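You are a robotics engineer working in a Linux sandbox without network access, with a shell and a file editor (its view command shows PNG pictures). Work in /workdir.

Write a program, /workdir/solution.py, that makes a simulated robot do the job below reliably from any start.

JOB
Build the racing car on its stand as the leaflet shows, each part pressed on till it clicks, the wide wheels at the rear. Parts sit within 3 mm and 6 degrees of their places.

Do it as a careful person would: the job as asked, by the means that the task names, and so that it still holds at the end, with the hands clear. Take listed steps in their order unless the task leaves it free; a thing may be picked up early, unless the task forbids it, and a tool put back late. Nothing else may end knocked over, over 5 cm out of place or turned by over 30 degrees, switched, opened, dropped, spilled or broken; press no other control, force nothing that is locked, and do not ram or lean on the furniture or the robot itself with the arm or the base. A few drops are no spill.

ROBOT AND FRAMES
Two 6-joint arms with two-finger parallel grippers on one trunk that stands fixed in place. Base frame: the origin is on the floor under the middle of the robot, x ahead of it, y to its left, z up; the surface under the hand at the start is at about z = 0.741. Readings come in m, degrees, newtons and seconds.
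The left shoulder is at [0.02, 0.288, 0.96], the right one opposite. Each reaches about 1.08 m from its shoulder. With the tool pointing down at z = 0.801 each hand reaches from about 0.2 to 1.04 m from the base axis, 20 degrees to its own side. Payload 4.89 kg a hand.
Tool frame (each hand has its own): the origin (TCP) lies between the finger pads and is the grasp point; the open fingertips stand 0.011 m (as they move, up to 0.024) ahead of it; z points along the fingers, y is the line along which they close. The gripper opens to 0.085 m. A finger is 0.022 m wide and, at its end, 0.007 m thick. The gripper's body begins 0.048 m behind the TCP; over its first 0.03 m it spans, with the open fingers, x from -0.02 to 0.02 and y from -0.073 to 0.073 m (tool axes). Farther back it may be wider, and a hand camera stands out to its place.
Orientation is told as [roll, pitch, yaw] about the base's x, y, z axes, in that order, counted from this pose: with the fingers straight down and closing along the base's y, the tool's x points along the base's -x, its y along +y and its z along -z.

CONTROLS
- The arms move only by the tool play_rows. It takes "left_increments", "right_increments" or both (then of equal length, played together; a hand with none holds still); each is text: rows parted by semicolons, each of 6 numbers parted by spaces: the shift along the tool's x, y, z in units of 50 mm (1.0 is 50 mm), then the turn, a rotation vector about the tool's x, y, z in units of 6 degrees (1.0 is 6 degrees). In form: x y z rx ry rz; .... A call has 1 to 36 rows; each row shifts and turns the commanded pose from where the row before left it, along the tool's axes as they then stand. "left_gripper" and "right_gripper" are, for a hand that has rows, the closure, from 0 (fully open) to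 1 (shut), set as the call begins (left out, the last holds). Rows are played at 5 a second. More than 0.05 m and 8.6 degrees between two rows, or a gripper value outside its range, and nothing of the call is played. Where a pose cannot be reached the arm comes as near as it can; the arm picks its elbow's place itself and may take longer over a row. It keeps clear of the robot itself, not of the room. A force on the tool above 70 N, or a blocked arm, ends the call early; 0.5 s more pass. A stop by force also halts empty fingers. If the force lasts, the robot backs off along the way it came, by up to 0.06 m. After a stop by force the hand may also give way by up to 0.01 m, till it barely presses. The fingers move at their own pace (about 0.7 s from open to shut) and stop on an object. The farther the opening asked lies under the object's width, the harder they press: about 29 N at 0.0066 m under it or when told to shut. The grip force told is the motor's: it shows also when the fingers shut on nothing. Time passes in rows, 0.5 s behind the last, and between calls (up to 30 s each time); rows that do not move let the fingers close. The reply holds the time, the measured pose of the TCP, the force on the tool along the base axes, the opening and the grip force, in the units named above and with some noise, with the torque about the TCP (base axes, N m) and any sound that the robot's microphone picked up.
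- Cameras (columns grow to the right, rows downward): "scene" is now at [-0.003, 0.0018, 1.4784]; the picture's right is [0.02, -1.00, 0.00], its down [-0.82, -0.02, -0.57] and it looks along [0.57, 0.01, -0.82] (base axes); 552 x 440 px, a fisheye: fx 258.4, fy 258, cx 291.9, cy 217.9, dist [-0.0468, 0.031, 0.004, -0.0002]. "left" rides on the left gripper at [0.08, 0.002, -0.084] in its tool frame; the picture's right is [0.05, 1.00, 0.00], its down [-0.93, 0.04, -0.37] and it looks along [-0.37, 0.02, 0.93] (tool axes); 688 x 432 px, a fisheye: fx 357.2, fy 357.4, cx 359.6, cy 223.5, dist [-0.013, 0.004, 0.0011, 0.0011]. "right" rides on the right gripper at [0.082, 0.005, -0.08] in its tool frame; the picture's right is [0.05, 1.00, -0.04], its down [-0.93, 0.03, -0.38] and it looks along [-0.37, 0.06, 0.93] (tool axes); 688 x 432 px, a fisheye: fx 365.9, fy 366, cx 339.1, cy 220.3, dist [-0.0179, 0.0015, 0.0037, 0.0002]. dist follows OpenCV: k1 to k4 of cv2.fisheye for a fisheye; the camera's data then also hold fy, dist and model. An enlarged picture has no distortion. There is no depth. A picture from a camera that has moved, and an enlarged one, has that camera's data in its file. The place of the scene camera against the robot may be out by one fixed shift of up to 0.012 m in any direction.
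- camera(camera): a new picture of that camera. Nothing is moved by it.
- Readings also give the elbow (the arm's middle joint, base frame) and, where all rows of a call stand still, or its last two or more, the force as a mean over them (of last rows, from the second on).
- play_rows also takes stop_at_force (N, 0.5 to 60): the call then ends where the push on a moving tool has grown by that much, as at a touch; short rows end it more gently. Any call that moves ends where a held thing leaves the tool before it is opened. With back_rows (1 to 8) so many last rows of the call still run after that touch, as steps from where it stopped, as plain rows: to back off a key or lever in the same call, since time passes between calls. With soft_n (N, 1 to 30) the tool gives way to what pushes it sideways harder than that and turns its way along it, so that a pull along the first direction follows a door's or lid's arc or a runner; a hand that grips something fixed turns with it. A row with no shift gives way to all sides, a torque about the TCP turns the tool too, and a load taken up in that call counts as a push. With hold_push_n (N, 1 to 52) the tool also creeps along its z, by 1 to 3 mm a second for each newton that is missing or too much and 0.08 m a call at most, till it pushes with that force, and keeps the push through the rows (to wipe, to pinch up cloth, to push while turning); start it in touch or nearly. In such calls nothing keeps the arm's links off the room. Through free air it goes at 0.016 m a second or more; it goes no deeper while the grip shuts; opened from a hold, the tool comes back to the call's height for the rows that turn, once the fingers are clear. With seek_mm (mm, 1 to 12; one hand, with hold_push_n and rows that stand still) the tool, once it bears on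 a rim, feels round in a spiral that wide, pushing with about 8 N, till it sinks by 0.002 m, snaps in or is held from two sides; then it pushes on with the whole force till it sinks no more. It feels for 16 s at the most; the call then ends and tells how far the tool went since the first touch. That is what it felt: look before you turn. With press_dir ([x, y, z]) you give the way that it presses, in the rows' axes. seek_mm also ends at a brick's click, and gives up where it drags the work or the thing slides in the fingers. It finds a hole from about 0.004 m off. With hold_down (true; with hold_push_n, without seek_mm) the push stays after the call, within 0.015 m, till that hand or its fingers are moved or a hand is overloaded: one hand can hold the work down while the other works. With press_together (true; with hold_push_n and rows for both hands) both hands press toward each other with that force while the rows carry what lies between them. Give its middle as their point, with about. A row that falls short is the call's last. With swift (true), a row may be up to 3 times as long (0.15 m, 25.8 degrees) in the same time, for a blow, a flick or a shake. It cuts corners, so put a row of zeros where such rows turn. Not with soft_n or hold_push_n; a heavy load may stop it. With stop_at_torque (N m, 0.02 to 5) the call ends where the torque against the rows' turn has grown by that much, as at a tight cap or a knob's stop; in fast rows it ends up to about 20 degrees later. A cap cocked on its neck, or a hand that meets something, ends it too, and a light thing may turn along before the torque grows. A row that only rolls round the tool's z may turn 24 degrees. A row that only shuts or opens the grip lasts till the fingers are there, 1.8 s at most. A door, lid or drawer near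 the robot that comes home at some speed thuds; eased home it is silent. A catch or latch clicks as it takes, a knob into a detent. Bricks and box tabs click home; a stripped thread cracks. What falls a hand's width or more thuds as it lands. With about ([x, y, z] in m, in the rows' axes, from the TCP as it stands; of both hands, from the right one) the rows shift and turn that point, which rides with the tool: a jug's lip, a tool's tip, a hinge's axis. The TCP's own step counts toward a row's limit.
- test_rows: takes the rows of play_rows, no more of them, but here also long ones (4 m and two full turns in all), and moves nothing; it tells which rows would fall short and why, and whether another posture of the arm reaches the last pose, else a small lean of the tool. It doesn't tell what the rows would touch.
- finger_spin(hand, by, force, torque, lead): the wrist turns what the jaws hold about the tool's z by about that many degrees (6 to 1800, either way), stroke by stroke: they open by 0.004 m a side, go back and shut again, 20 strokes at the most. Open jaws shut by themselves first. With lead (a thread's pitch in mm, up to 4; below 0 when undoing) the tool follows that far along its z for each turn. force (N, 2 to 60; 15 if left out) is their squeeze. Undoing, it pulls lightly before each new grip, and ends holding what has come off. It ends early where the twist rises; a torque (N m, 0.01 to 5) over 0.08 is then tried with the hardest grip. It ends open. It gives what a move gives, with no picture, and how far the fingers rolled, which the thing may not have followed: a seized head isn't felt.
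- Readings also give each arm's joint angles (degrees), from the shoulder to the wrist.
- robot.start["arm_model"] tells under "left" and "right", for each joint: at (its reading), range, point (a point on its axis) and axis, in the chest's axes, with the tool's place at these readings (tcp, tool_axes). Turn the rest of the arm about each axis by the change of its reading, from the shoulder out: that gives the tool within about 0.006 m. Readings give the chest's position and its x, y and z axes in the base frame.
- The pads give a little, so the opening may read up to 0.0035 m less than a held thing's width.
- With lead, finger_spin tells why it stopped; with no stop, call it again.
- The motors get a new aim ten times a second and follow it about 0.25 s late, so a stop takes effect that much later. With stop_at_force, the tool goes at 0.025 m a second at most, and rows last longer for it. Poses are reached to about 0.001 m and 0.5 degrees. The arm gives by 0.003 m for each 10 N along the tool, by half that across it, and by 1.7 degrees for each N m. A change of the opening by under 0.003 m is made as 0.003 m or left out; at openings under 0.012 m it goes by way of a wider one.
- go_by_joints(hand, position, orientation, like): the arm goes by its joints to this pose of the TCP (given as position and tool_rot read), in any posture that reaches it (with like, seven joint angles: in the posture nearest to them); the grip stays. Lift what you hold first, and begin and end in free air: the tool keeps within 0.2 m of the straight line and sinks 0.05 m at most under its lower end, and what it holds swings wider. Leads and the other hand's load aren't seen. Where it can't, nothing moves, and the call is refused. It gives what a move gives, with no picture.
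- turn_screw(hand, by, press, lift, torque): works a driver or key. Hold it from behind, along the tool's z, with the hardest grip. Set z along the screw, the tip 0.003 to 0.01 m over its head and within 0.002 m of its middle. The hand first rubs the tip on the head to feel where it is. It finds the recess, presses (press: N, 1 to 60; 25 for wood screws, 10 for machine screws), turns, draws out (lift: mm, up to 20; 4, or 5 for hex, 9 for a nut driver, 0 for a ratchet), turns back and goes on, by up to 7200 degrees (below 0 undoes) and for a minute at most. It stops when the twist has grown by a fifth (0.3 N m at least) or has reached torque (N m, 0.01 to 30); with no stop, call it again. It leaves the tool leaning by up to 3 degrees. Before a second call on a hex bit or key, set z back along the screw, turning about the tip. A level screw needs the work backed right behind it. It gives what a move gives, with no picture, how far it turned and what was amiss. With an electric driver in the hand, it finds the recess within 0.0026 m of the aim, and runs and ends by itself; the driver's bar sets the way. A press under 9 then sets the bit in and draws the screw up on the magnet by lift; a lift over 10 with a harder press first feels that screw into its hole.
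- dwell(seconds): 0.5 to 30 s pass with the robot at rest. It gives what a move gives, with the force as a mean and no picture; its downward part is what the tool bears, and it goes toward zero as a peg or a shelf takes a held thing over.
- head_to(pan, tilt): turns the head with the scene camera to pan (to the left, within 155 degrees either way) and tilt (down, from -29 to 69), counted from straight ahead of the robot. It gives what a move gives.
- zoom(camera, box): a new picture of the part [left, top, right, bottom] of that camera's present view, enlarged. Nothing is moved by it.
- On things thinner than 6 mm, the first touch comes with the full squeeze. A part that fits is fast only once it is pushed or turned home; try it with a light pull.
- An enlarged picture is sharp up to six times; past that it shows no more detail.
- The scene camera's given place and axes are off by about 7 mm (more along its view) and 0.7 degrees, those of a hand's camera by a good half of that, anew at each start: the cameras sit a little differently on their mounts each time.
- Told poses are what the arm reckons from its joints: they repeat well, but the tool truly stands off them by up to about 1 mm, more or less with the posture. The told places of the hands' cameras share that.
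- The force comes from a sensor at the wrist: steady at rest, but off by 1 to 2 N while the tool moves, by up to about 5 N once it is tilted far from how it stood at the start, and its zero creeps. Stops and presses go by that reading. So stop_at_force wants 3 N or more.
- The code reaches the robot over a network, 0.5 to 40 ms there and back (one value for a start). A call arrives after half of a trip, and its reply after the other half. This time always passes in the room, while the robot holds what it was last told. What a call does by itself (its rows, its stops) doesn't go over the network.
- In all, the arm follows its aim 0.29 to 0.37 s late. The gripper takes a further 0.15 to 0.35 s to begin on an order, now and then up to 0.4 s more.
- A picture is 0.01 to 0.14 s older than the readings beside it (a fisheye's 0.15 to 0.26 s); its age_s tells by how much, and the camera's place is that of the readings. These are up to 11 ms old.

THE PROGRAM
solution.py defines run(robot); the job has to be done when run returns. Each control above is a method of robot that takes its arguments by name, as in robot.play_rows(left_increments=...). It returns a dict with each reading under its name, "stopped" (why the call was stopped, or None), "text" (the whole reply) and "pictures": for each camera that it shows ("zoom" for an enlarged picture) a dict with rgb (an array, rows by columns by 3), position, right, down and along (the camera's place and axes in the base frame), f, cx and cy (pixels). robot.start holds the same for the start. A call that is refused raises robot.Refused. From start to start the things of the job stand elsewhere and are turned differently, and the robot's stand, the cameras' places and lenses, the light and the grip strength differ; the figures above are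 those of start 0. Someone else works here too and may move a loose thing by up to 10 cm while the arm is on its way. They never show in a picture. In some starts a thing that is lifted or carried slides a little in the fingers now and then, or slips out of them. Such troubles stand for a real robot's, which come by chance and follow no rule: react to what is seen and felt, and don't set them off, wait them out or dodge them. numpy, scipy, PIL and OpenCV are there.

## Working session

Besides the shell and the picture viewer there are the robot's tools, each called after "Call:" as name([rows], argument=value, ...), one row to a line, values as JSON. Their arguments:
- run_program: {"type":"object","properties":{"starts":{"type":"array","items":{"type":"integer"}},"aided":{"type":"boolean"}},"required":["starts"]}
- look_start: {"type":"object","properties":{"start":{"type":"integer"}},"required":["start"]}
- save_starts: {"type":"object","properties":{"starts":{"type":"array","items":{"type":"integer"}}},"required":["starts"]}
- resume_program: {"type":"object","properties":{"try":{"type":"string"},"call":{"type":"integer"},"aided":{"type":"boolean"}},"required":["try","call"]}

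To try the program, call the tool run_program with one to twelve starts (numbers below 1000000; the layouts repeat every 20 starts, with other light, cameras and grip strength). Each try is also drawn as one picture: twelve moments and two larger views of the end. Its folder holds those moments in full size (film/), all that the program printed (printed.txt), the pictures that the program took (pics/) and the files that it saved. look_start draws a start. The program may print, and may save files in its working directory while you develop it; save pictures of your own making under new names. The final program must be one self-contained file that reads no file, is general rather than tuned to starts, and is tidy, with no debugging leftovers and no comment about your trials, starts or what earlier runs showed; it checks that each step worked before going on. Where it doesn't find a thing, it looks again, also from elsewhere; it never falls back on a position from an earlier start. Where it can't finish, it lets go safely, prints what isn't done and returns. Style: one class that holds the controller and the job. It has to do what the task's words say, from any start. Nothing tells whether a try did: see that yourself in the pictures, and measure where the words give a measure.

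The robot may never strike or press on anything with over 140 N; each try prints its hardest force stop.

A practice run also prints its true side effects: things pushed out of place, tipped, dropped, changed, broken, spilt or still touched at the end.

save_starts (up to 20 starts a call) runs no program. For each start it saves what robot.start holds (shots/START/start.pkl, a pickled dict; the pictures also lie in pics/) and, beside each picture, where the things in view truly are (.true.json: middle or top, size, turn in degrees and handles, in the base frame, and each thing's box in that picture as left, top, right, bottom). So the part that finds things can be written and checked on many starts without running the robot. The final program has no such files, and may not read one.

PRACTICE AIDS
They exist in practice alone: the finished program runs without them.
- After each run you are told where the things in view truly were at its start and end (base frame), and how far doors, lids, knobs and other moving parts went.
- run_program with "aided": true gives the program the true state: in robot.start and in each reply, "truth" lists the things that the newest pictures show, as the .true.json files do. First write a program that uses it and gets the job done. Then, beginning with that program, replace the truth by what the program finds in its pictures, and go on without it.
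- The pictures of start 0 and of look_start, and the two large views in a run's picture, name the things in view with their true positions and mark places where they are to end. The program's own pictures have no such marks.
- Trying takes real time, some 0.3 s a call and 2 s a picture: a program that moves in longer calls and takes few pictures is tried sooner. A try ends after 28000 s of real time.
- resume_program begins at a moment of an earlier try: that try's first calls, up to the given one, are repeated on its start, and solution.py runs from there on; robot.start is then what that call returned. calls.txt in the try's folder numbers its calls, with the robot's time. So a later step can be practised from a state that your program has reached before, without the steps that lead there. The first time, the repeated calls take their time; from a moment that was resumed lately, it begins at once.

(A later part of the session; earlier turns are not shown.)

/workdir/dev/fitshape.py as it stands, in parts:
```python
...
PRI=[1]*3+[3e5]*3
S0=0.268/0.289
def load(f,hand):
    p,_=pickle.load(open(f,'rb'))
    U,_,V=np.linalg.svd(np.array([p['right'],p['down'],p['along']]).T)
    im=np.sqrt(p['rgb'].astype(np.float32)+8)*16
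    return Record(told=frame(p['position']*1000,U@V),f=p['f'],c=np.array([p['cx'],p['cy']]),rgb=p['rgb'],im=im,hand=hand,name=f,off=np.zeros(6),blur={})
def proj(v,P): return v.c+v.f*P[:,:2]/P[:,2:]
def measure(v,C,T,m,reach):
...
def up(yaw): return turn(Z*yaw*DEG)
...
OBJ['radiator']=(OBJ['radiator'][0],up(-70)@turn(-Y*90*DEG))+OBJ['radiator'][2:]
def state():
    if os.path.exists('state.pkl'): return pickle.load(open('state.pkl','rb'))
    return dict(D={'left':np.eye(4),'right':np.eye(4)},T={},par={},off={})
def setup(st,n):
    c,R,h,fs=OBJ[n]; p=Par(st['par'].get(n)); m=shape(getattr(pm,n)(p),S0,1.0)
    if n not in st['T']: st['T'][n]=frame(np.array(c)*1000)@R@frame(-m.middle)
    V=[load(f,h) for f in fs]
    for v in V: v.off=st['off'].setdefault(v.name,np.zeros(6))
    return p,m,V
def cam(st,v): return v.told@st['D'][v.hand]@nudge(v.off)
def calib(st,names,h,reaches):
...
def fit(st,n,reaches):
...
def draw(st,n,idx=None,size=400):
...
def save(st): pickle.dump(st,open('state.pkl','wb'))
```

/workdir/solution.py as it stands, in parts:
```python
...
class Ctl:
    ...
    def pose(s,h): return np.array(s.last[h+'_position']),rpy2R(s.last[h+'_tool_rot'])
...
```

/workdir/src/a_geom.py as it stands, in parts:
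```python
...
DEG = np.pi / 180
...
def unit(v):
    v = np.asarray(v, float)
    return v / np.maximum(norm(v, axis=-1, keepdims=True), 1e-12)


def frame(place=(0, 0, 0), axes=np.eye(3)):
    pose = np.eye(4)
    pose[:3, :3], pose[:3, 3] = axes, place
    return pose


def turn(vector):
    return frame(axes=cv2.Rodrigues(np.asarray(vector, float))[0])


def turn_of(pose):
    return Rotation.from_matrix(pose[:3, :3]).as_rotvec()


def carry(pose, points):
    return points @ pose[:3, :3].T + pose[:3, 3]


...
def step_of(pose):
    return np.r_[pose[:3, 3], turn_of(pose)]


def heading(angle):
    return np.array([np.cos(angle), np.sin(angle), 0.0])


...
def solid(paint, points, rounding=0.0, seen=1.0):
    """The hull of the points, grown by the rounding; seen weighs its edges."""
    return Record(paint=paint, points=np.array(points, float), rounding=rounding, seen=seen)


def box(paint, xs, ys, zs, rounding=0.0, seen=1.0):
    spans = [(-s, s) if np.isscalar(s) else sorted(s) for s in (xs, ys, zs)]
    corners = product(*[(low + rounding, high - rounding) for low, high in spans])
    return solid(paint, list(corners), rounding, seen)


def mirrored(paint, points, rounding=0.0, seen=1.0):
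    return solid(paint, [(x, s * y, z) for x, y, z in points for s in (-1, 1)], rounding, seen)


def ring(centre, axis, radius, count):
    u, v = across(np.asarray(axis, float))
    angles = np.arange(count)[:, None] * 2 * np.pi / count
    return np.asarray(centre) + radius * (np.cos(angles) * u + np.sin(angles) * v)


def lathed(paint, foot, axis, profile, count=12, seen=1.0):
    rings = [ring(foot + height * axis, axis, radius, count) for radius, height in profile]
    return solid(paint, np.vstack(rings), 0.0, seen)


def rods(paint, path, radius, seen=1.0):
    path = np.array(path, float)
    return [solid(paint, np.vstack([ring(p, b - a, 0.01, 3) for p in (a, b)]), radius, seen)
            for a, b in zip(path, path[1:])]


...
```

View /workdir/pics/m.png

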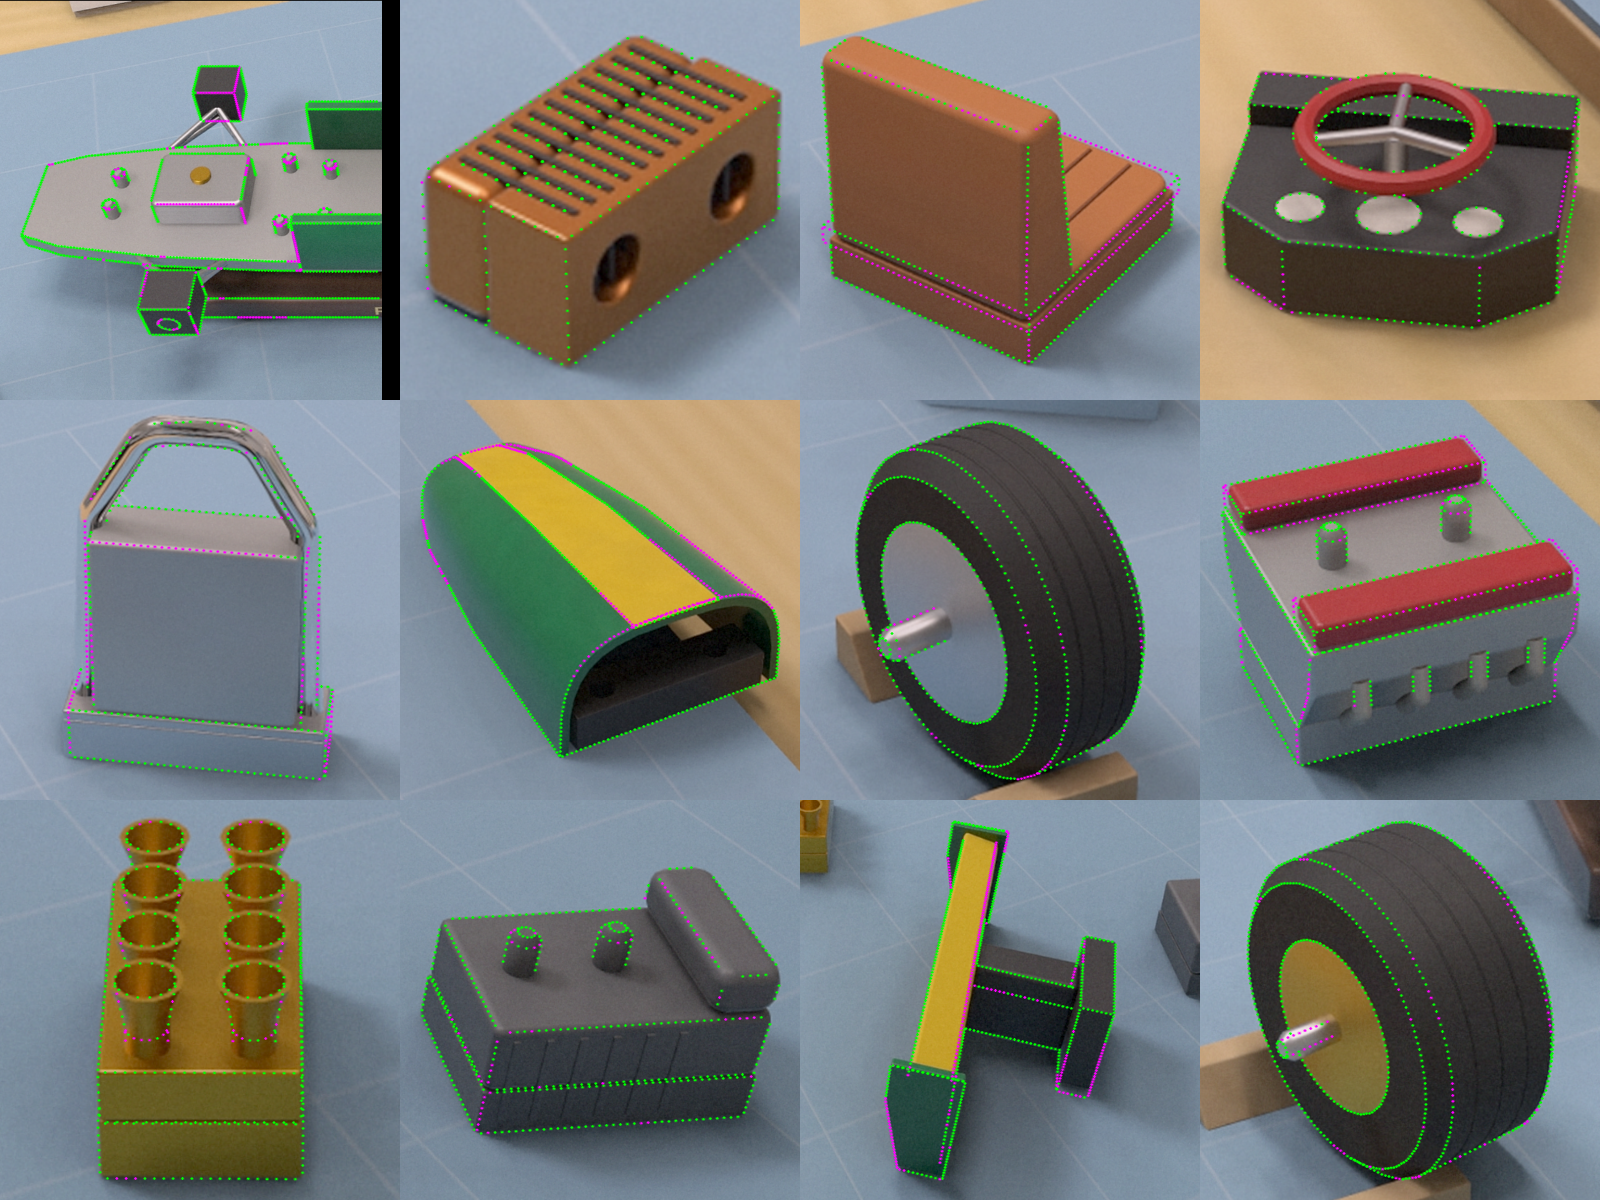

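```bash
cd /workdir; cat > src/d_arm.py <<'E'
# ---------------------------------------------------------------- arms

SIDE = {'left': 1, 'right': -1}
OTHER = {'left': 'right', 'right': 'left'}
UPPER_ARM, FOREARM, WRIST_ASIDE, WRIST_ALONG, TOOL_LENGTH = 425.0, 392.0, 134.0, 100.0, 242.0
TOOL_DOWN = np.diag([-1.0, 1.0, -1.0])


def shoulder(hand):
    return np.array([60.0, 420.0 * SIDE[hand], 960.0])


def wrist_axes(hand, place, way):
    """The wrist's middle, the arm's azimuth and the axis of the last joint but one."""
    wrist = place - TOOL_LENGTH * way
    dx, dy, _ = wrist - shoulder(hand)
    azimuth = np.arctan2(dy, dx) + SIDE[hand] * np.arcsin(min(1, WRIST_ASIDE / np.hypot(dx, dy)))
    return wrist, azimuth, unit(np.cross(way, heading(azimuth + np.pi / 2)))


def posture(hand, pose):
    """How the arm stands with its tool at this pose, and whether it can."""
    way = pose[:3, 2]
    wrist, azimuth, axis = wrist_axes(hand, pose[:3, 3], way)
    out, aside = heading(azimuth), heading(azimuth + np.pi / 2)
    knuckle = wrist - WRIST_ALONG * axis - shoulder(hand)
    span = np.hypot(knuckle @ out, knuckle[2])
    bend = np.arccos(np.clip((span ** 2 - UPPER_ARM ** 2 - FOREARM ** 2)
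                             / (2 * UPPER_ARM * FOREARM), -1, 1))
    lean = (np.arctan2(knuckle @ out, knuckle[2])
            - np.arctan2(FOREARM * np.sin(bend), UPPER_ARM + FOREARM * np.cos(bend)))
    roll = np.arctan2(-axis @ pose[:3, 1], -axis @ pose[:3, 0])
    inward = -SIDE[hand] * aside
    elbow = shoulder(hand) + UPPER_ARM * (np.sin(lean) * out + np.cos(lean) * Z)
    knuckle = knuckle + shoulder(hand)
    chain = [shoulder(hand) + 138 * inward, elbow + 138 * inward, elbow,
             knuckle - 145 * inward, knuckle, wrist, wrist - 25 * way, pose[:3, 3] - 100 * way]
    fine = (18 * DEG < bend < 150 * DEG and -60 * DEG < lean < 100 * DEG
            and abs(way @ aside) < np.sin(66 * DEG) and abs(roll) < 170 * DEG)
    return Record(fine=fine, roll=roll, bend=bend, chain=np.array(chain))


def rolled(hand, place, way, roll):
    """The tool's pose from its place, its direction and the last joint's angle."""
    back = -wrist_axes(hand, place, way)[2]
    return frame(place, np.array([back, np.cross(way, back), way]).T) @ turn(-roll * Z)


def between(hand, start, goal, stride=45.0):
    """Poses along a straight line that never wind the wrist past its end."""
    rolls = posture(hand, start).roll, posture(hand, goal).roll
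    count = max(1, int(np.ceil(norm(goal[:3, 3] - start[:3, 3]) / stride)),
                int(np.ceil(abs(rolls[1] - rolls[0]) / (8 * DEG))))
    while True:
        poses = []
        for share in np.linspace(0, 1, count + 1):
            blend = (1 - share) * start + share * goal
            roll = (1 - share) * rolls[0] + share * rolls[1]
            poses.append(rolled(hand, blend[:3, 3], unit(blend[:3, 2]), roll))
        widest = max(norm(turn_of(inv(a) @ b)) for a, b in zip(poses, poses[1:]))
        if widest < 8.4 * DEG or count > 150:
            return poses[1:]
        count = int(np.ceil(count * widest / (8 * DEG)))


def fingertip(opening):
    """How far the fingertips stand ahead of the TCP."""
    return np.sqrt(57.5 ** 2 - (opening / 2 - 5.7) ** 2) - 33.0


E
cat > dev/mini.py <<'E'
import pickle
class Mini:
    def __init__(s,robot):
        s.robot=robot; s.state=robot.start; s.mount={}; s.lens=robot.start['pictures']
        for h in SIDE: s.mount[h]=inv(s.tool(h))@s.told(s.lens[h])
    def told(s,p):
        U,_,V=np.linalg.svd(np.array([p['right'],p['down'],p['along']]).T); return frame(np.array(p['position'])*1000,U@V)
    def tool(s,h): return frame(np.array(s.state[h+'_position'])*1000,Rotation.from_euler('xyz',s.state[h+'_tool_rot'],degrees=True).as_matrix()@TOOL_DOWN)
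    def play(s,h,poses,opening=None,rest=0,start=None,**k):
        poses=[s.tool(h) if start is None else start]+list(poses); poses+=poses[-1:]*rest
        rows=[step_of(inv(a)@b)/([50]*3+[6*DEG]*3) for a,b in zip(poses,poses[1:])]
        for i in range(0,len(rows),36):
            a={h+'_increments':'; '.join(' '.join('%.5f'%x for x in r) for r in rows[i:i+36])}
            if opening is not None: a[h+'_gripper']=float(1-opening/85)
            s.state=s.robot.play_rows(**a,**k)
            if s.state['stopped']: print('STOP',s.state['stopped']); break
        return s.state
    def move(s,h,T,**k): return s.play(h,between(h,s.tool(h),T),**k)
    def zoom(s,h,P,rad,name):
        p=s.lens[h]; c=carry(inv(s.tool(h)@s.mount[h]),P); r=np.hypot(*c[:2])+1e-9; th=np.arctan2(r,c[2])
        u=np.array([p['cx'],p['cy']])+p['f']*th*c[:2]/r; w=p['f']*np.arctan(rad/norm(c))
        o=s.robot.zoom(camera=h,box=[int(x) for x in(max(0,u[0]-w),max(0,u[1]-w),min(688,u[0]+w),min(432,u[1]+w))])
        pickle.dump((o['pictures']['zoom'],{k:v for k,v in s.state.items() if k!='pictures'}),open(name+'.pkl','wb'))
    def aim(s,h,P,az,el,dist,roll):
        d=np.cos(el*DEG)*heading(az*DEG)-np.sin(el*DEG)*Z
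        T=rolled(h,P-d*dist,d,roll*DEG)
        C=frame(P-d*dist,np.array([T[:3,1],-T[:3,0],T[:3,2]]).T)
        return C@inv(s.mount[h])
E
cat src/a_geom.py src/d_arm.py dev/mini.py > solution.py; cat >> solution.py <<'E'
def run(robot):
    c=Mini(robot)
    T={}
    for t in robot.start['truth']: T.setdefault(t['name'].split()[-1],t)
    park={h:frame([420,SIDE[h]*430,1080],TOOL_DOWN) for h in SIDE}
    c.move('left',park['left'])
    for h,names in (('right',['chassis','engine','block','gearbox','wing']),('left',['chassis','radiator','cowl','seat','dashboard','hoop'])):
        for k,(az,el) in enumerate([(0,88),(0,20),(60,25),(120,45),(180,50),(-120,45),(-60,25)]):
            for n in names:
                P=np.array(T[n]['centre'])*1000
                for roll in (0,60,-60,120,-120,160,-160):
                    G=c.aim(h,P,az-SIDE[h]*10,el,300 if el<30 else 240,roll)
                    if posture(h,G).fine and G[2,3]>860: break
                else: print('skip',n,k); continue
                S=c.tool(h); A=S.copy(); A[2,3]=max(930,A[2,3]); B=G.copy(); B[2,3]=max(930,B[2,3])
                c.play(h,between(h,S,A)+between(h,A,B)+between(h,B,G),rest=3)
                print(n,k,np.round(step_of(inv(G)@c.tool(h))*[1,1,1,57,57,57],1),round(posture(h,G).roll/DEG),round(posture(h,G).bend/DEG),c.state[h+'_joint angles'])
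                c.zoom(h,P,norm(T[n]['size'])*520+8,'%s_%s%d'%(n,h[0],k))
        c.move(h,frame([650,SIDE[h]*300,1000],TOOL_DOWN))
        for w in (85,60,40,20):
            c.play(h,[],opening=w,rest=8); print(w,c.state[h+'_gripper_width'])
            c.zoom(h,carry(c.tool(h),Z*5),w/2+25,'own_%s%d'%(h[0],w))
        c.move(h,park[h],opening=85)
    h='left'; C=frame(np.array(T['chassis']['centre'])*1000)@turn(Z*T['chassis']['yaw']*DEG)
    G=C@frame([0,0,100],TOOL_DOWN); c.move(h,G,opening=0); G=C@frame([0,0,42],TOOL_DOWN); c.move(h,G)
    for i in range(14):
        o=c.play(h,[c.tool(h)@frame([0,8 if i==0 else 1,0])],rest=2)
        print(i,np.round(carry(inv(C),c.tool(h)[:3,3]),1),o['left_ft_force'],[(t['centre'],t['tilt']) for t in o['truth'] if 'chassis' in t['name']])
    for i in range(3): o=c.play(h,[],rest=3); print(o['left_ft_force'],o['left_position'])
    c.move(h,C@frame([0,0,150],TOOL_DOWN))
E
```

```text
(no output)
```

Call:
run_program(starts=[3], aided=true)

```text
start 3: the program ran to its end; ended at 303 s after 182 calls; force stops 0; side effects: none; picture: runs/007_start3/film.png
truly, at the start (base frame, m): racing car chassis middle [0.618, -0.026, 0.771], turned 95.0 degrees; copper radiator middle [0.601, 0.37, 0.749], turned 95.0 degrees; green nose cowl middle [0.669, 0.295, 0.756], turned -105.0 degrees; tan racing seat middle [0.696, 0.386, 0.764], turned -98.0 degrees; black dashboard middle [0.501, 0.407, 0.753], turned -49.0 degrees; silver roll hoop middle [0.574, 0.342, 0.774], turned 23.0 degrees; racing engine middle [0.741, 0.034, 0.76], turned -75.0 degrees; gold intake block middle [0.607, -0.289, 0.754], turned 22.0 degrees; grey gearbox middle [0.777, -0.223, 0.756], turned 174.0 degrees; yellow rear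 wing middle [0.779, -0.311, 0.759], turned 167.0 degrees; front racing wheel middle [0.503, 0.25, 0.767], turned 180.0 degrees; front racing wheel middle [0.507, 0.159, 0.767], turned -162.0 degrees; rear racing wheel middle [0.521, -0.047, 0.769], turned 88.0 degrees; rear racing wheel middle [0.516, -0.145, 0.769], turned 91.0 degrees; blue project board middle [0.631, 0.059, 0.741], turned -89.0 degrees
truly, at the end (base frame, m): racing car chassis middle [0.617, -0.026, 0.771], turned 95.0 degrees; copper radiator middle [0.601, 0.37, 0.749], turned 95.0 degrees; green nose cowl middle [0.669, 0.295, 0.756], turned -105.0 degrees; tan racing seat middle [0.696, 0.386, 0.764], turned -98.0 degrees; black dashboard middle [0.501, 0.407, 0.753], turned -49.0 degrees; silver roll hoop middle [0.574, 0.342, 0.774], turned 23.0 degrees; racing engine middle [0.741, 0.034, 0.76], turned -75.0 degrees; gold intake block middle [0.607, -0.289, 0.754], turned 22.0 degrees; grey gearbox middle [0.777, -0.223, 0.756], turned 174.0 degrees; yellow rear wing middle [0.779, -0.311, 0.759], turned 167.0 degrees; front racing wheel middle [0.503, 0.25, 0.767], turned 180.0 degrees; front racing wheel middle [0.507, 0.159, 0.767], turned -162.0 degrees; rear racing wheel middle [0.521, -0.047, 0.769], turned 88.0 degrees; rear racing wheel middle [0.516, -0.145, 0.769], turned 91.0 degrees; blue project board middle [0.631, 0.059, 0.741], turned -89.0 degrees; racing car leaflet middle [0.923, 0.06, 0.864], turned -89.0 degrees
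.1, 114.8]
seat 4 [-0.4 -0.5  0.4  0.   0.2  0.2] 114 55 [-11.9, 49.1, 0.0, 54.8, 78.9, 84.4, 113.4]
dashboard 4 [ 0.3  0.8 -0.2  0.   0.1 -0.1] 110 99 [-17.4, 23.9, 0.0, 99.1, 98.2, 87.2, 110.5]
hoop 4 [-0.3 -0.2  0.6 -0.   0.1 -0.3] 54 55 [-10.3, 52.8, 0.0, 54.7, 59.0, 82.1, 54.6]
chassis 5 [-0.3 -0.8 -0.4 -0.1  0.   0.2] -102 60 [17.0, 45.9, 0.0, 60.2, 86.4, 72.5, -102.6]
radiator 5 [-0.  -0.4  0.   0.  -0.2  0.1] -107 70 [-12.7, 42.3, 0.0, 70.4, 77.5, 87.3, -107.3]
cowl 5 [ 0.1  0.3  0.3  0.1  0.2 -0.4] -107 55 [-6.3, 50.0, 0.0, 55.0, 72.3, 83.9, -106.2]
seat 5 [ 0.1 -0.4  0.2 -0.2  0.1  0.2] 124 80 [-28.8, 40.1, 0.0, 79.8, 93.1, 57.3, 124.1]
dashboard 5 [-0.2 -0.3 -0.8  0.1 -0.1 -0.4] -107 89 [-17.6, 31.6, 0.0, 88.7, 83.2, 90.6, -106.5]
hoop 5 [-0.5 -0.7  0.8 -0.1 -0.   0.3] -55 50 [-13.6, 56.5, 0.0, 50.5, 50.5, 81.0, -55.1]
chassis 6 [ 1.  -0.1  0.1  0.1  0.  -0. ] -50 116 [-3.9, 23.5, 0.0, 116.4, 133.1, 39.5, -49.6]
radiator 6 [-1.2  0.4 -0.3 -0.3  0.2 -0. ] -99 102 [-43.0, 27.9, 0.0, 102.2, 90.1, 56.7, -98.7]
cowl 6 [-0.2 -0.3 -0.5  0.1 -0.1  0.1] -95 102 [-33.2, 27.8, 0.0, 101.6, 99.3, 51.0, -95.2]
seat 6 [-0.  -0.1 -0.   0.1 -0.2  0. ] -99 87 [-38.6, 35.0, 0.0, 87.5, 87.4, 53.7, -98.8]
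dashboard 6 [-0.   0.4  0.2 -0.1  0.   0.2] -102 109 [-53.3, 23.7, 0.0, 108.9, 84.6, 63.9, -102.1]
hoop 6 [-0.5  0.1  0.   0.1  0.1 -0.4] -98 107 [-42.9, 22.0, 0.0, 107.1, 88.4, 56.5, -97.8]
85 0.0853
60 0.0605
40 0.0403
20 0.0204
0 [ 0.9  8.  42.4] [0.6, 0.3, 0.1] [([0.618, -0.026, 0.771], 0)]
1 [ 0.9  9.  42.2] [1.6, -0.1, 0.2] [([0.618, -0.026, 0.771], 0)]
2 [ 0.5  9.5 42.2] [3.1, 0.0, 0.2] [([0.618, -0.026, 0.771], 1)]
3 [ 0.7 10.2 42.3] [3.0, 0.1, 0.2] [([0.618, -0.026, 0.771], 1)]
4 [ 0.8 11.8 42.5] [2.9, 0.3, 0.3] [([0.617, -0.026, 0.772], 3)]
5 [ 0.7 12.4 42.4] [2.5, 0.1, -0.2] [([0.616, -0.026, 0.772], 4)]
6 [ 0.6 13.2 42.4] [2.8, -0.2, 0.3] [([0.616, -0.026, 0.772], 4)]
7 [ 0.9 15.  42.4] [2.7, 0.1, 0.2] [([0.615, -0.026, 0.773], 6)]
8 [ 0.6 15.4 42.4] [2.7, 0.1, 0.0] [([0.615, -0.026, 0.773], 7)]
9 [ 0.5 16.8 42.4] [2.6, -0.2, 0.4] [([0.614, -0.026, 0.774], 8)]
10 [ 0.6 17.5 42.4] [2.5, -0.2, 0.0] [([0.614, -0.026, 0.774], 9)]
11 [ 0.6 18.4 42.4] [2.6, -0.3, 0.3] [([0.613, -0.026, 0.774], 10)]
12 [ 0.7 19.3 42.5] [2.6, -0.3, 0.0] [([0.613, -0.026, 0.775], 10)]
13 [ 0.5 20.4 42.4] [2.6, -0.3, 0.4] [([0.612, -0.027, 0.775], 12)]
[2.6, -0.3, 0.4] [0.5976, -0.0273, 0.8134]
[2.8, -0.7, 0.5] [0.5976, -0.0273, 0.8134]
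[2.8, -0.2, 0.6] [0.5976, -0.0273, 0.8134]
```

```bash
cd /workdir/dev; export OMP_NUM_THREADS=1 OPENBLAS_NUM_THREADS=1; python3 - <<'E'
s=open('pm.py').read()
i=s.index('def peg'); s=s[:i]+'''
def peg(p,x,y,z,paint='grey'): return lathed(paint,np.array([x,y,z]),Z,[(2.4,0),(2.4,5.8),(1.3,7)])
def chassis(p):
    d=p('deck',36); t=p('under',30)
    out=[(p('x0',-144),p('y0',16)),(p('x1',-130),p('y1',20.3)),(p('x2',-95),p('y2',24.8)),(p('x3',-52),p('y3',27)),(p('x4',100),p('y4',27)),(p('x5',145),p('y5',17))]
    S=[mirrored('grey',[(x,y,z) for x,y in out for z in (t,d)])]
    S+=[box('brown',(p('sx0',-107),p('sx1',126)),p('sy',28),(p('sz0',1),p('sz1',14)),2)]
    S+=[box('grey',(p('tx0',-98),p('tx1',-66)),p('ty',12),(d-1,p('tz',48)),2.5)]
    for s in(-1,1):
        S+=[box('green',(p('wx0',-47),p('wx1',36)),(s*p('wy0',23),s*p('wy1',27)),(p('wz0',30),p('wz1',58)),1)]
        for n,x in(('f',-84),('r',106)):
            x=p('hx'+n,x); h=p('hw',8); hz=p('hz'+n,42)
            S+=[box('black',(x-h,x+h),(s*p('hy0',39),s*p('hy1',54)),(hz-p('hh',8),hz+p('hh',8)),0.4)]
            S+=[lathed('black',np.array([x,s*p('hy1',54),p('holez'+n,42)]),s*Y,[(p('ringr',3.4),-0.1),(p('ringr',3.4),0.1)],16)]
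        for n,x,y in(('rad',-114,7),('nose',-54,14),('dash',-39,11),('hoop',44,13)):
            S+=[peg(p,p('x'+n,x),s*p('y'+n,y),d)]
    for n,x in(('s0',0),('s1',24),('e0',63),('e1',91),('g0',112),('g1',134)): S+=[peg(p,p('x'+n,x),0,d)]
    return S
def radiator(p):
    S=[box('copper',p('x',6),p('y',13),(0,p('z0',8)),0.3),box('copper',p('x1',6),p('y1',13),(8,p('z1',15)),1.0)]
    return S
def seat(p):
    return [box('tan',p('x',22),p('y',20),(0,p('z0',8)),0.3),box('tan',(p('cx0',-22),p('cx1',20)),p('cy',20),(p('cz0',8),p('cz1',12)),1.5),
      mirrored('tan',[(p('b0',10),p('by',18),10),(p('b1',20),p('by',18),10),(p('b2',15),p('by2',18),p('bz',42)),(p('b3',20),p('by2',18),p('bz',42))],2)]
def dashboard(p):
    S=[box('black',p('x',7),p('y',21),(0,p('z0',8)),0.3),mirrored('black',[(x,y,z) for x in(p('px0',-6.5),p('px1',3.5)) for y,z in((p('py0',20.5),8.5),(p('py1',20.5),p('pz1',25.5)),(p('py2',12),p('pz2',32.5)))],0.5)]
    c=np.array([p('wx',13),0,p('wz',21)]); R=ring(c,X,p('wR',11.1),16)
    S+=rods('red',np.vstack([R,R[:1]]),p('wr',1.4))
    for y,z,r in((0,p('d0z',26),p('d0r',4)),(p('d1y',11),p('d1z',26),p('d1r',3)),(-p('d1y',11),p('d1z',26),p('d1r',3))):
        S+=[lathed('grey',np.array([p('px1',3)+.5,y,z]),X,[(r,-.1),(r,.2)],16)]
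    return S
def hoop(p):
    S=[box('steel',p('x',6.5),p('y',22),(0,p('z0',10)),0.5),box('steel',p('px',6),p('py',17),(6,p('pz',44)),1)]
    h=[(0,p('t0',18),8),(0,p('t1',17),p('t1z',45)),(0,p('t2',9),p('t2z',60))]
    return S+rods('steel',h+[(0,0,p('t3z',62))]+[(x,-y,z) for x,y,z in h[::-1]],p('tr',2.3))
def engine(p):
    top=p('top',28)
    S=[box('grey',p('x',23),p('y',15),(0,p('z0',8)),0.3),mirrored('grey',[(s*(p('vx',23)-.5),y-.5,z) for s in(-1,1) for y,z in((p('vy0',15),p('vz0',8.5)),(p('vy1',23),p('vz1',22)),(p('vy2',23),top-.5))],0.5)]
    for s in(-1,1):
        S+=[box('red',p('cx',22),(s*p('cy0',13),s*p('cy1',23)),(p('cz0',28),p('cz1',32.5)),1.2),peg(p,s*p('pegx',11),0,top)]
    return S
def intake(p):
    S=[box('gold',p('x',20),p('y',11.5),(0,p('z0',8)),0.3),box('gold',p('x1',20),p('y1',11.5),(p('z0',8),p('z1',15)),0.3)]
    for i in range(4):
        for s in(-1,1):
            c=np.array([(i-1.5)*p('sx',10),s*p('sy',6),0])
            S+=[lathed('gold',c,Z,[(2.4,13),(2.4,20)],seen=0.3),lathed('gold',c,Z,[(2.4,19),(p('r1',4),p('h1',24)-.3),(p('r1',4),p('h1',24))],16)]
    return S
def gearbox(p):
    top=p('top',20)
    return [box('slate',p('x',21),p('y',14),(0,p('z0',8)),0.3),box('slate',p('x1',21),p('y1',14),(p('z0b',8),top),p('r',1.5)),box('slate',(p('bx0',-21),p('bx1',-11)),p('by',14),(p('bz0',19),p('bz1',28)),p('br',3)),peg(p,p('p0',-1),0,top,'slate'),peg(p,p('p1',13),0,top,'slate')]
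def wing(p):
    S=[box('black',p('x',15),p('y',13),(0,p('z0',8)),0.3),mirrored('black',[(p('q0',-9),p('qy',3.5),7),(p('q1',5),p('qy',3.5),7),(p('q2',-9),p('qy',3.5),36),(p('q3',6),p('qy',3.5),36)],.5)]
    S+=[mirrored('yellow',[(p('w0',-13),43.5,p('w0a',35)),(p('w0',-13),43.5,p('w0b',41)),(p('w1',16),43.5,p('w1a',35)),(p('w1',16),43.5,p('w1b',42))],1)]
    for s in(-1,1): S+=[solid('green',[(x,s*y,z) for y in(44,46) for x,z in((p('e0',-15.4),p('e0a',32)),(p('e0',-15),p('e0b',43)),(p('e1',19.6),p('e1a',32)),(p('e1',20),p('e1b',48)),(p('e2',8),p('e2b',48)))])]
    return S
def nose(p):
    pts=[]; st=[]
    for i,(x,w,h) in enumerate(((-90,16,16),(-76,20.3,20.3),(-41,24.8,25),(6,27,28))):
        w=p('w%d'%i,w); h=p('h%d'%i,h); e=p('e',6)/10
        a=np.linspace(0,np.pi/2,9); pts+=[(x,w*max(np.cos(t),0)**e,h*np.sin(t)**e) for t in a]
        k=p('stripe',3.8)/10; zz=h*(1-k**(2/e))**(e/2)
        st+=[(x,k*w,zz+.1),(x,k*w,zz-.5),(x,0,h+.1),(x,k*w/2,h+.05)]
    return [mirrored('green',pts),mirrored('yellow',st)]
'''
open('pm.py','w').write(s)
s=open('fitshape.py').read()
i=s.index("R4='"); j=s.index('def state')
s=s[:i]+'''g=lambda n:sorted(glob.glob('/workdir/runs/007_start3/%s?.pkl'%n))
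OBJ={'chassis':([.618,-.026,.771],up(95-180),'right',g('chassis_r')),
'radiator':([.601,.37,.749],up(95)@turn(-Y*90*DEG),'left',g('radiator_l')),
'seat':([.696,.386,.764],up(-98),'left',g('seat_l')),
'dashboard':([.501,.407,.753],up(-49)@turn(-Y*90*DEG),'left',g('dashboard_l')),
'hoop':([.574,.342,.774],up(23),'left',g('hoop_l')),
'nose':([.669,.295,.756],up(-105),'left',g('cowl_l')),
'engine':([.741,.034,.76],up(-75),'right',g('engine_r')),
'intake':([.607,-.289,.754],up(22),'right',g('block_r')),
'gearbox':([.777,-.223,.756],up(174),'right',g('gearbox_r')),
'wing':([.779,-.311,.759],up(167)@turn(-Y*85*DEG),'right',g('wing_r'))}
'''+s[j:]
s=s.replace('0.268/0.289','0.274/0.289')
open('fitshape.py','w').write(s)
E
rm state.pkl; time python3 - <<'E'
from fitshape import *
st=state()
calib(st,['engine','intake','gearbox'],'right',[6,6,6,5,5,5,4,4,3,3,3,2,2,2,1.5,1.5,1,1,1])
calib(st,['nose','seat','hoop'],'left',[6,6,6,5,5,5,4,4,3,3,3,2,2,2,1.5,1.5,1,1,1])
for n in ['chassis','radiator','dashboard','wing']:
    p,m,V=setup(st,n); best=[]
    for a in (0,90,180,270):
        T=frame(np.array(OBJ[n][0])*1000)@up(a)@OBJ[n][1]@frame(-m.middle)
        best.append((sum(measure(v,cam(st,v),T,m,1.5).w.sum() for v in V),a,T))
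    print(n,[(round(b[0]),b[1]) for b in best]); st['T'][n]=max(best,key=lambda b:b[0])[2]
calib(st,['chassis','engine','intake','gearbox'],'right',[2,2,1.5,1.5,1,1,1,.5,.5,.5])
calib(st,['nose','seat','dashboard','radiator'],'left',[2,2,1.5,1.5,1,1,1,.5,.5,.5])
for n in OBJ:
    fit(st,n,[1.5,1,1,.7,.7,.5,.5,.4,.4] if n!='chassis' else [1.5,1,.7,.5,.4])
save(st)
ims=draw(st,'wing')[:4]+draw(st,'hoop')[:4]+draw(st,'nose')[:2]+draw(st,'seat')[1:3]
cv2.imwrite('../pics/m.png',np.vstack([np.hstack(ims[i:i+4]) for i in(0,4,8)]))
E
```

```text
right [-3.55 -3.29  7.27 -0.04  0.14  0.04] 0.183
left [ 0.88  3.83 -0.07  0.08  0.06 -0.03] 0.195
chassis [(4336, 0), (1834, 90), (7671, 180), (1676, 270)]
radiator [(460, 0), (203, 90), (600, 180), (214, 270)]
dashboard [(797, 0), (506, 90), (1544, 180), (532, 270)]
wing [(1637, 0), (397, 90), (440, 180), (353, 270)]
right [-3.19 -2.79  7.58  0.05  0.05  0.09] 0.203
left [ 0.56  3.75 -0.07  0.06  0.13 -0.09] 0.143
chassis res 0.197 deck=35.75 under=29.95 x0=-143.95 y0=15.91 x1=-130.05 y1=20.41 x2=-94.92 y2=24.88 x3=-50.59 y3=27.04 x4=99.86 y4=27.03 x5=144.98 y5=16.83 sx0=-107.27 sx1=125.84 sy=29.06 sz0=2.24 sz1=13.72 tx0=-97.84 tx1=-66.53 ty=11.90 tz=48.38 wx0=-46.97 wx1=35.78 wy0=23.12 wy1=27.36 wz0=29.59 wz1=57.84 hxf=-84.15 hw=7.70 hzf=42.11 hy0=39.43 hy1=53.74 hh=7.57 holezf=41.64 ringr=4.04 hxr=106.17 hzr=42.11 holezr=41.68 xrad=-114.21 yrad=7.01 xnose=-54.14 ynose=14.03 xdash=-39.12 ydash=11.05 xhoop=43.97 yhoop=13.08 xs0=-0.11 xs1=23.89 xe0=62.99 xe1=91.08 xg0=112.12 xg1=134.16
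radiator res 0.086 x=5.87 y=13.00 z0=7.87 x1=6.23 y1=12.83 z1=14.67
seat res 0.052 x=21.97 y=19.97 z0=8.42 cx0=-22.05 cx1=20.00 cy=20.05 cz0=8.00 cz1=11.19 b0=10.20 by=17.76 b1=20.40 b2=14.96 by2=17.98 bz=42.05 b3=20.10
dashboard res 0.063 x=7.00 y=21.00 z0=8.03 px0=-6.72 px1=3.26 py0=20.50 py1=20.46 pz1=25.56 py2=11.86 pz2=32.32 wx=12.92 wz=21.07 wR=11.14 wr=1.38 d0z=25.97 d0r=4.07 d1y=11.01 d1z=25.99 d1r=3.09
hoop res 0.100 x=6.29 y=21.96 z0=10.86 px=5.98 py=17.12 pz=44.55 t0=17.96 t1=17.40 t1z=45.51 t2=8.56 t2z=61.51 t3z=62.98 tr=2.06
nose res 0.057 w0=16.36 h0=16.14 e=6.03 stripe=3.83 w1=20.31 h1=20.16 w2=24.72 h2=25.00 w3=26.92 h3=27.94
engine res 0.070 top=28.02 x=22.86 y=15.05 z0=8.05 vy0=15.23 vz0=8.37 vy1=23.07 vz1=20.27 vy2=22.48 vx=22.79 cx=21.87 cy0=13.21 cy1=22.90 cz0=28.09 cz1=32.83 pegx=11.02
intake res 0.067 x=19.97 y=11.35 z0=8.07 x1=19.83 y1=11.37 z1=15.12 sx=10.01 sy=6.01 r1=3.39 h1=24.14
gearbox res 0.068 top=20.04 x=20.99 y=13.91 z0=8.36 x1=20.95 y1=14.02 z0b=7.92 r=1.66 bx0=-20.92 bx1=-11.05 by=13.93 bz0=19.00 bz1=27.92 br=2.50 p0=-1.03 p1=12.93
wing res 0.117 x=14.04 y=12.95 z0=7.87 q0=-11.43 qy=3.26 q1=3.38 q2=-11.79 q3=3.28 w0=-15.67 w0a=34.64 w0b=41.06 w1=15.36 w1a=36.17 w1b=43.14 e0=-16.69 e0a=32.05 e0b=42.70 e1=17.68 e1a=32.22 e1b=47.87 e2=6.72 e2b=47.82
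real	1m51.942s
user	1m48.431s
sys	0m2.217s
```

View /workdir/pics/m.png

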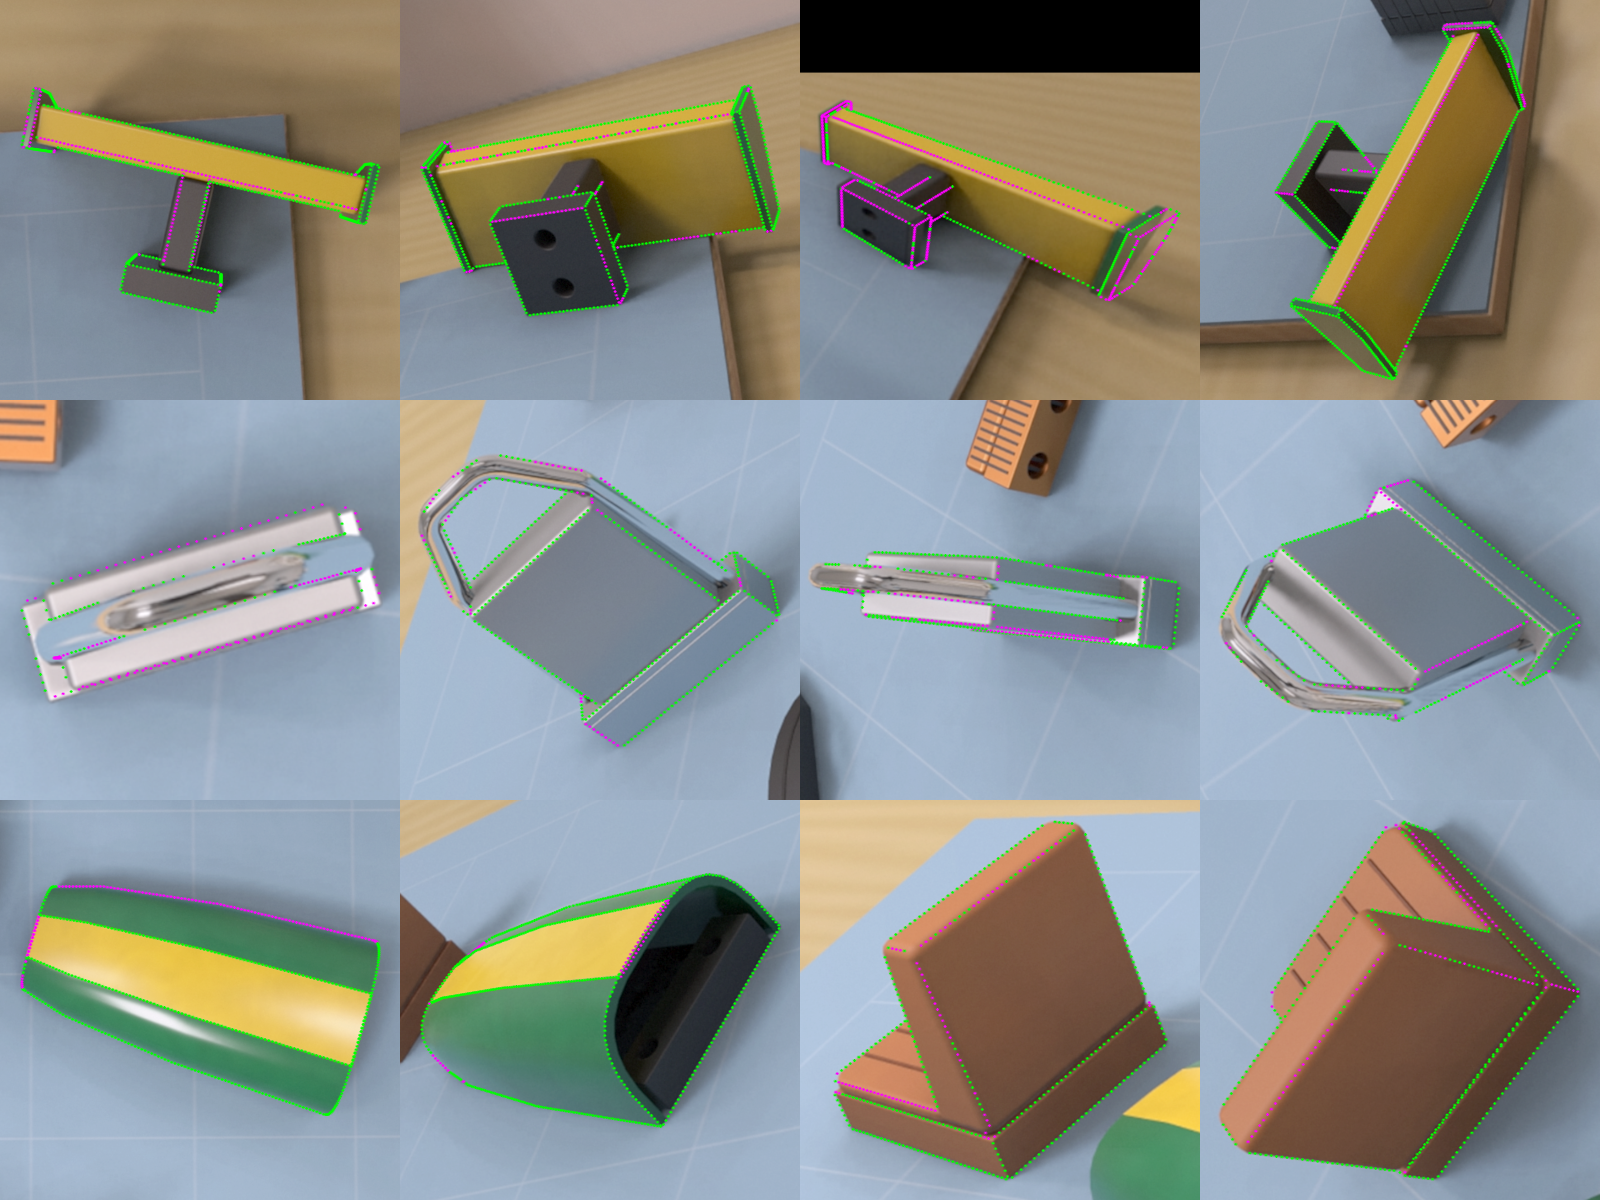

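```bash
cd /workdir/dev; export OMP_NUM_THREADS=1 OPENBLAS_NUM_THREADS=1; cat >> pm.py <<'E'
def wing(p):
    S=[box('black',p('x',14),p('y',13),(0,p('z0',8)),0.3),mirrored('black',[(p('q0',-6),p('qy',3),7),(p('q1',6),p('qy',3),7),(p('q2',-6),p('qy',3),36),(p('q3',6),p('qy',3),36)],1)]
    S+=[mirrored('yellow',[(p('w0',-15),43.5,p('w0a',35)),(p('w0',-15),43.5,p('w0b',41)),(p('w1',15),43.5,p('w1a',36)),(p('w1',15),43.5,p('w1b',42))],1)]
    for s in(-1,1): S+=[solid('green',[(x,s*y,z) for y in(p('ey0',44),p('ey1',46)) for x,z in((p('e0',-17),p('e0a',32)),(p('e0',-17),p('e0b',43)),(p('e1',18),p('e1a',32)),(p('e1',18),p('e1b',48)),(p('e2',7),p('e2b',48)))])]
    for k,x in(('h0',-7),('h1',7)): S+=[lathed('black',np.array([p(k,x),0,0]),Z,[(p('hr',3.1),-.05),(p('hr',3.1),.1)],16,seen=5)]
    return S
nose0=nose
def nose(p):
    S=nose0(p)
    S+=[lathed('black',np.array([p('hx',0),s*14,8]),Z,[(p('hr',2.6),-.05),(p('hr',2.6),.1)],16,seen=5) for s in(-1,1)]
    return S
def finger(p,w=85):
    tip=np.sqrt(57.5**2-(w/2-5.7)**2)-33+p('dz',0); S=[]
    for s in(-1,1):
        r=p('r',4); a=np.linspace(0,np.pi/2,5); prof=[(p('x',11)-r+r*np.cos(t),tip-r+r*np.sin(t)) for t in a]+[(p('x',11),tip-p('len',37.5))]
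        for y0,y1 in((p('y0',0),p('y1',1.3)),(p('y1',1.3),p('y2',6.5))):
            S+=[solid('black',[(k*x,s*(w/2+y),z) for x,z in prof for k in(-1,1) for y in(y0,y1)])]
        S+=[solid('black',[(k*p('bx',7),s*(w/2+y),tip-z) for k in(-1,1) for y,z in((6,p('b0',6.3)),(p('by0',12),p('b0',6.3)),(p('by1',13.5),p('b1',11)),(p('by1',13.5),37),(6,37))])]
    return S
E
python3 - <<'E'
from fitshape import *
import fitshape
st=state()
del st['par']['wing']; OBJ['wing'][3].pop(2)
fit(st,'wing',[2,2,1.5,1.5,1,1,.7,.7,.5,.5,.4,.4])
ims=draw(st,'wing')[:4]
p,m,V=setup(st,'nose'); v=V[1]; M=inv(cam(st,v))@st['T']['nose']
im=(255*(v.rgb[:,:,::-1]/255.)**.35).astype(np.uint8); c=proj(v,carry(M,np.array([[0,0,8.]])))[0]; A=np.c_[-np.eye(2)*1.5,200+1.5*c]; im=cv2.warpAffine(im,A,(400,400))
for u in proj(v,carry(M,m.at[m.owner>1]))@A[:,:2].T+A[:,2]: cv2.circle(im,tuple(np.round(u*16).astype(int)),6,(0,255,0),-1,cv2.LINE_AA,4)
ims.append(im)
fitshape.S0=1; fitshape.PRI[:]=[1e5]*3+[1e10]*3
for h in('left','right'):
  for w in(85,60,40,20):
    f='/workdir/runs/007_start3/own_%s%d.pkl'%(h[0],w); o=pickle.load(open(f,'rb'))[1]
    T=frame(np.array(o[h+'_position'])*1000,Rotation.from_euler('xyz',o[h+'_tool_rot'],degrees=True).as_matrix()@np.diag([-1.,1,-1]))
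    n='f'; ww=o[h+'_gripper_width']*1000; pm.f=lambda p:finger(p,ww); OBJ[n]=(0,0,h,[f]); st['T'][n]=T; st['par'].pop(n,0)
    p,m,V=setup(st,n); v=V[0]
    for reach in (2,2,1.5,1,1,.7,.5,.5,.3,.3):
        r=measure(v,cam(st,v),st['T'][n],m,reach); J=r.No[:,:2]; x=np.linalg.solve(J.T@(J*r.w[:,None]),J.T@(r.w*r.d)); st['T'][n]=st['T'][n]@frame([*x,0])
    print(h,ww,np.round(step_of(inv(T)@st['T'][n])[:3],2))
    fit(st,n,[1,.7,.5,.4,.3,.3]); print('   ',np.round(step_of(inv(T)@st['T'][n])*[1,1,1,57,57,57],2))
    if h=='left' and w!=60: ims+=draw(st,n)
cv2.imwrite('../pics/m.png',np.vstack([np.hstack(ims[i:i+4]) for i in(0,4)]))
E
```

```text
wing res 0.059 x=14.04 y=12.95 z0=7.90 q0=-10.30 qy=3.56 q1=2.52 q2=-10.66 q3=2.42 w0=-16.34 w0a=34.65 w0b=40.61 w1=15.55 w1a=36.41 w1b=43.12 ey0=44.14 ey1=45.94 e0=-16.78 e0a=32.06 e0b=42.78 e1=17.82 e1a=32.17 e1b=47.90 e2=6.21 e2b=47.82 h0=-6.81 hr=2.62 h1=7.23
left 85.3 [ 0.47 -0.16  0.  ]
f res 0.021 dz=-0.01 r=4.80 x=10.94 len=37.39 y0=0.10 y1=1.58 y2=6.68 b0=6.26 by0=11.71 by1=13.67 b1=11.12 bx=6.70
    [ 0.27 -0.27 -0.35 -0.02  0.08 -0.2 ]
left 60.5 [ 0.3   0.08 -0.  ]
f res 0.018 dz=0.00 r=4.69 x=10.98 len=37.44 y0=0.08 y1=1.58 y2=6.70 b0=6.35 by0=11.69 by1=13.65 b1=11.17 bx=6.84
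    [ 0.01  0.03 -0.3  -0.    0.   -0.23]
left 40.300000000000004 [ 0.68  0.04 -0.  ]
f res 0.015 dz=0.01 r=4.61 x=10.92 len=37.19 y0=0.02 y1=1.52 y2=6.58 b0=6.09 by0=11.61 by1=13.56 b1=11.07 bx=6.71
    [ 0.5   0.03 -1.05  0.    0.02 -0.2 ]
left 20.400000000000002 [ 0.37  0.04 -0.  ]
f res 0.015 dz=0.06 r=4.41 x=10.98 len=37.37 y0=0.05 y1=1.59 y2=6.68 b0=6.29 by0=11.63 by1=13.62 b1=11.19 bx=6.99
    [-0.05  0.04 -0.42  0.   -0.03 -0.21]
right 85.3 [ 0.28 -0.06 -0.  ]
f res 0.017 dz=-0.01 r=4.75 x=10.91 len=37.35 y0=0.05 y1=1.56 y2=6.72 b0=6.28 by0=11.59 by1=13.58 b1=11.09 bx=6.79
    [ 0.04 -0.08  0.14 -0.01 -0.05 -0.05]
right 60.5 [ 0.03 -0.07  0.  ]
f res 0.014 dz=-0.00 r=4.79 x=11.00 len=37.46 y0=0.02 y1=1.54 y2=6.67 b0=6.28 by0=11.65 by1=13.63 b1=11.16 bx=6.79
    [-0.23 -0.08  0.43 -0.   -0.06 -0.04]
right 40.300000000000004 [ 0.3  -0.07  0.  ]
f res 0.014 dz=0.04 r=4.72 x=10.97 len=37.36 y0=0.05 y1=1.57 y2=6.68 b0=6.37 by0=11.59 by1=13.59 b1=11.24 bx=6.95
    [-0.04 -0.07  0.12 -0.01 -0.09 -0.08]
right 20.400000000000002 [ 0.06 -0.07 -0.  ]
f res 0.014 dz=0.02 r=4.43 x=10.93 len=37.16 y0=-0.04 y1=1.49 y2=6.57 b0=6.17 by0=11.52 by1=13.49 b1=11.12 bx=6.91
    [ 0.1  -0.07 -0.16 -0.   -0.11 -0.07]
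```

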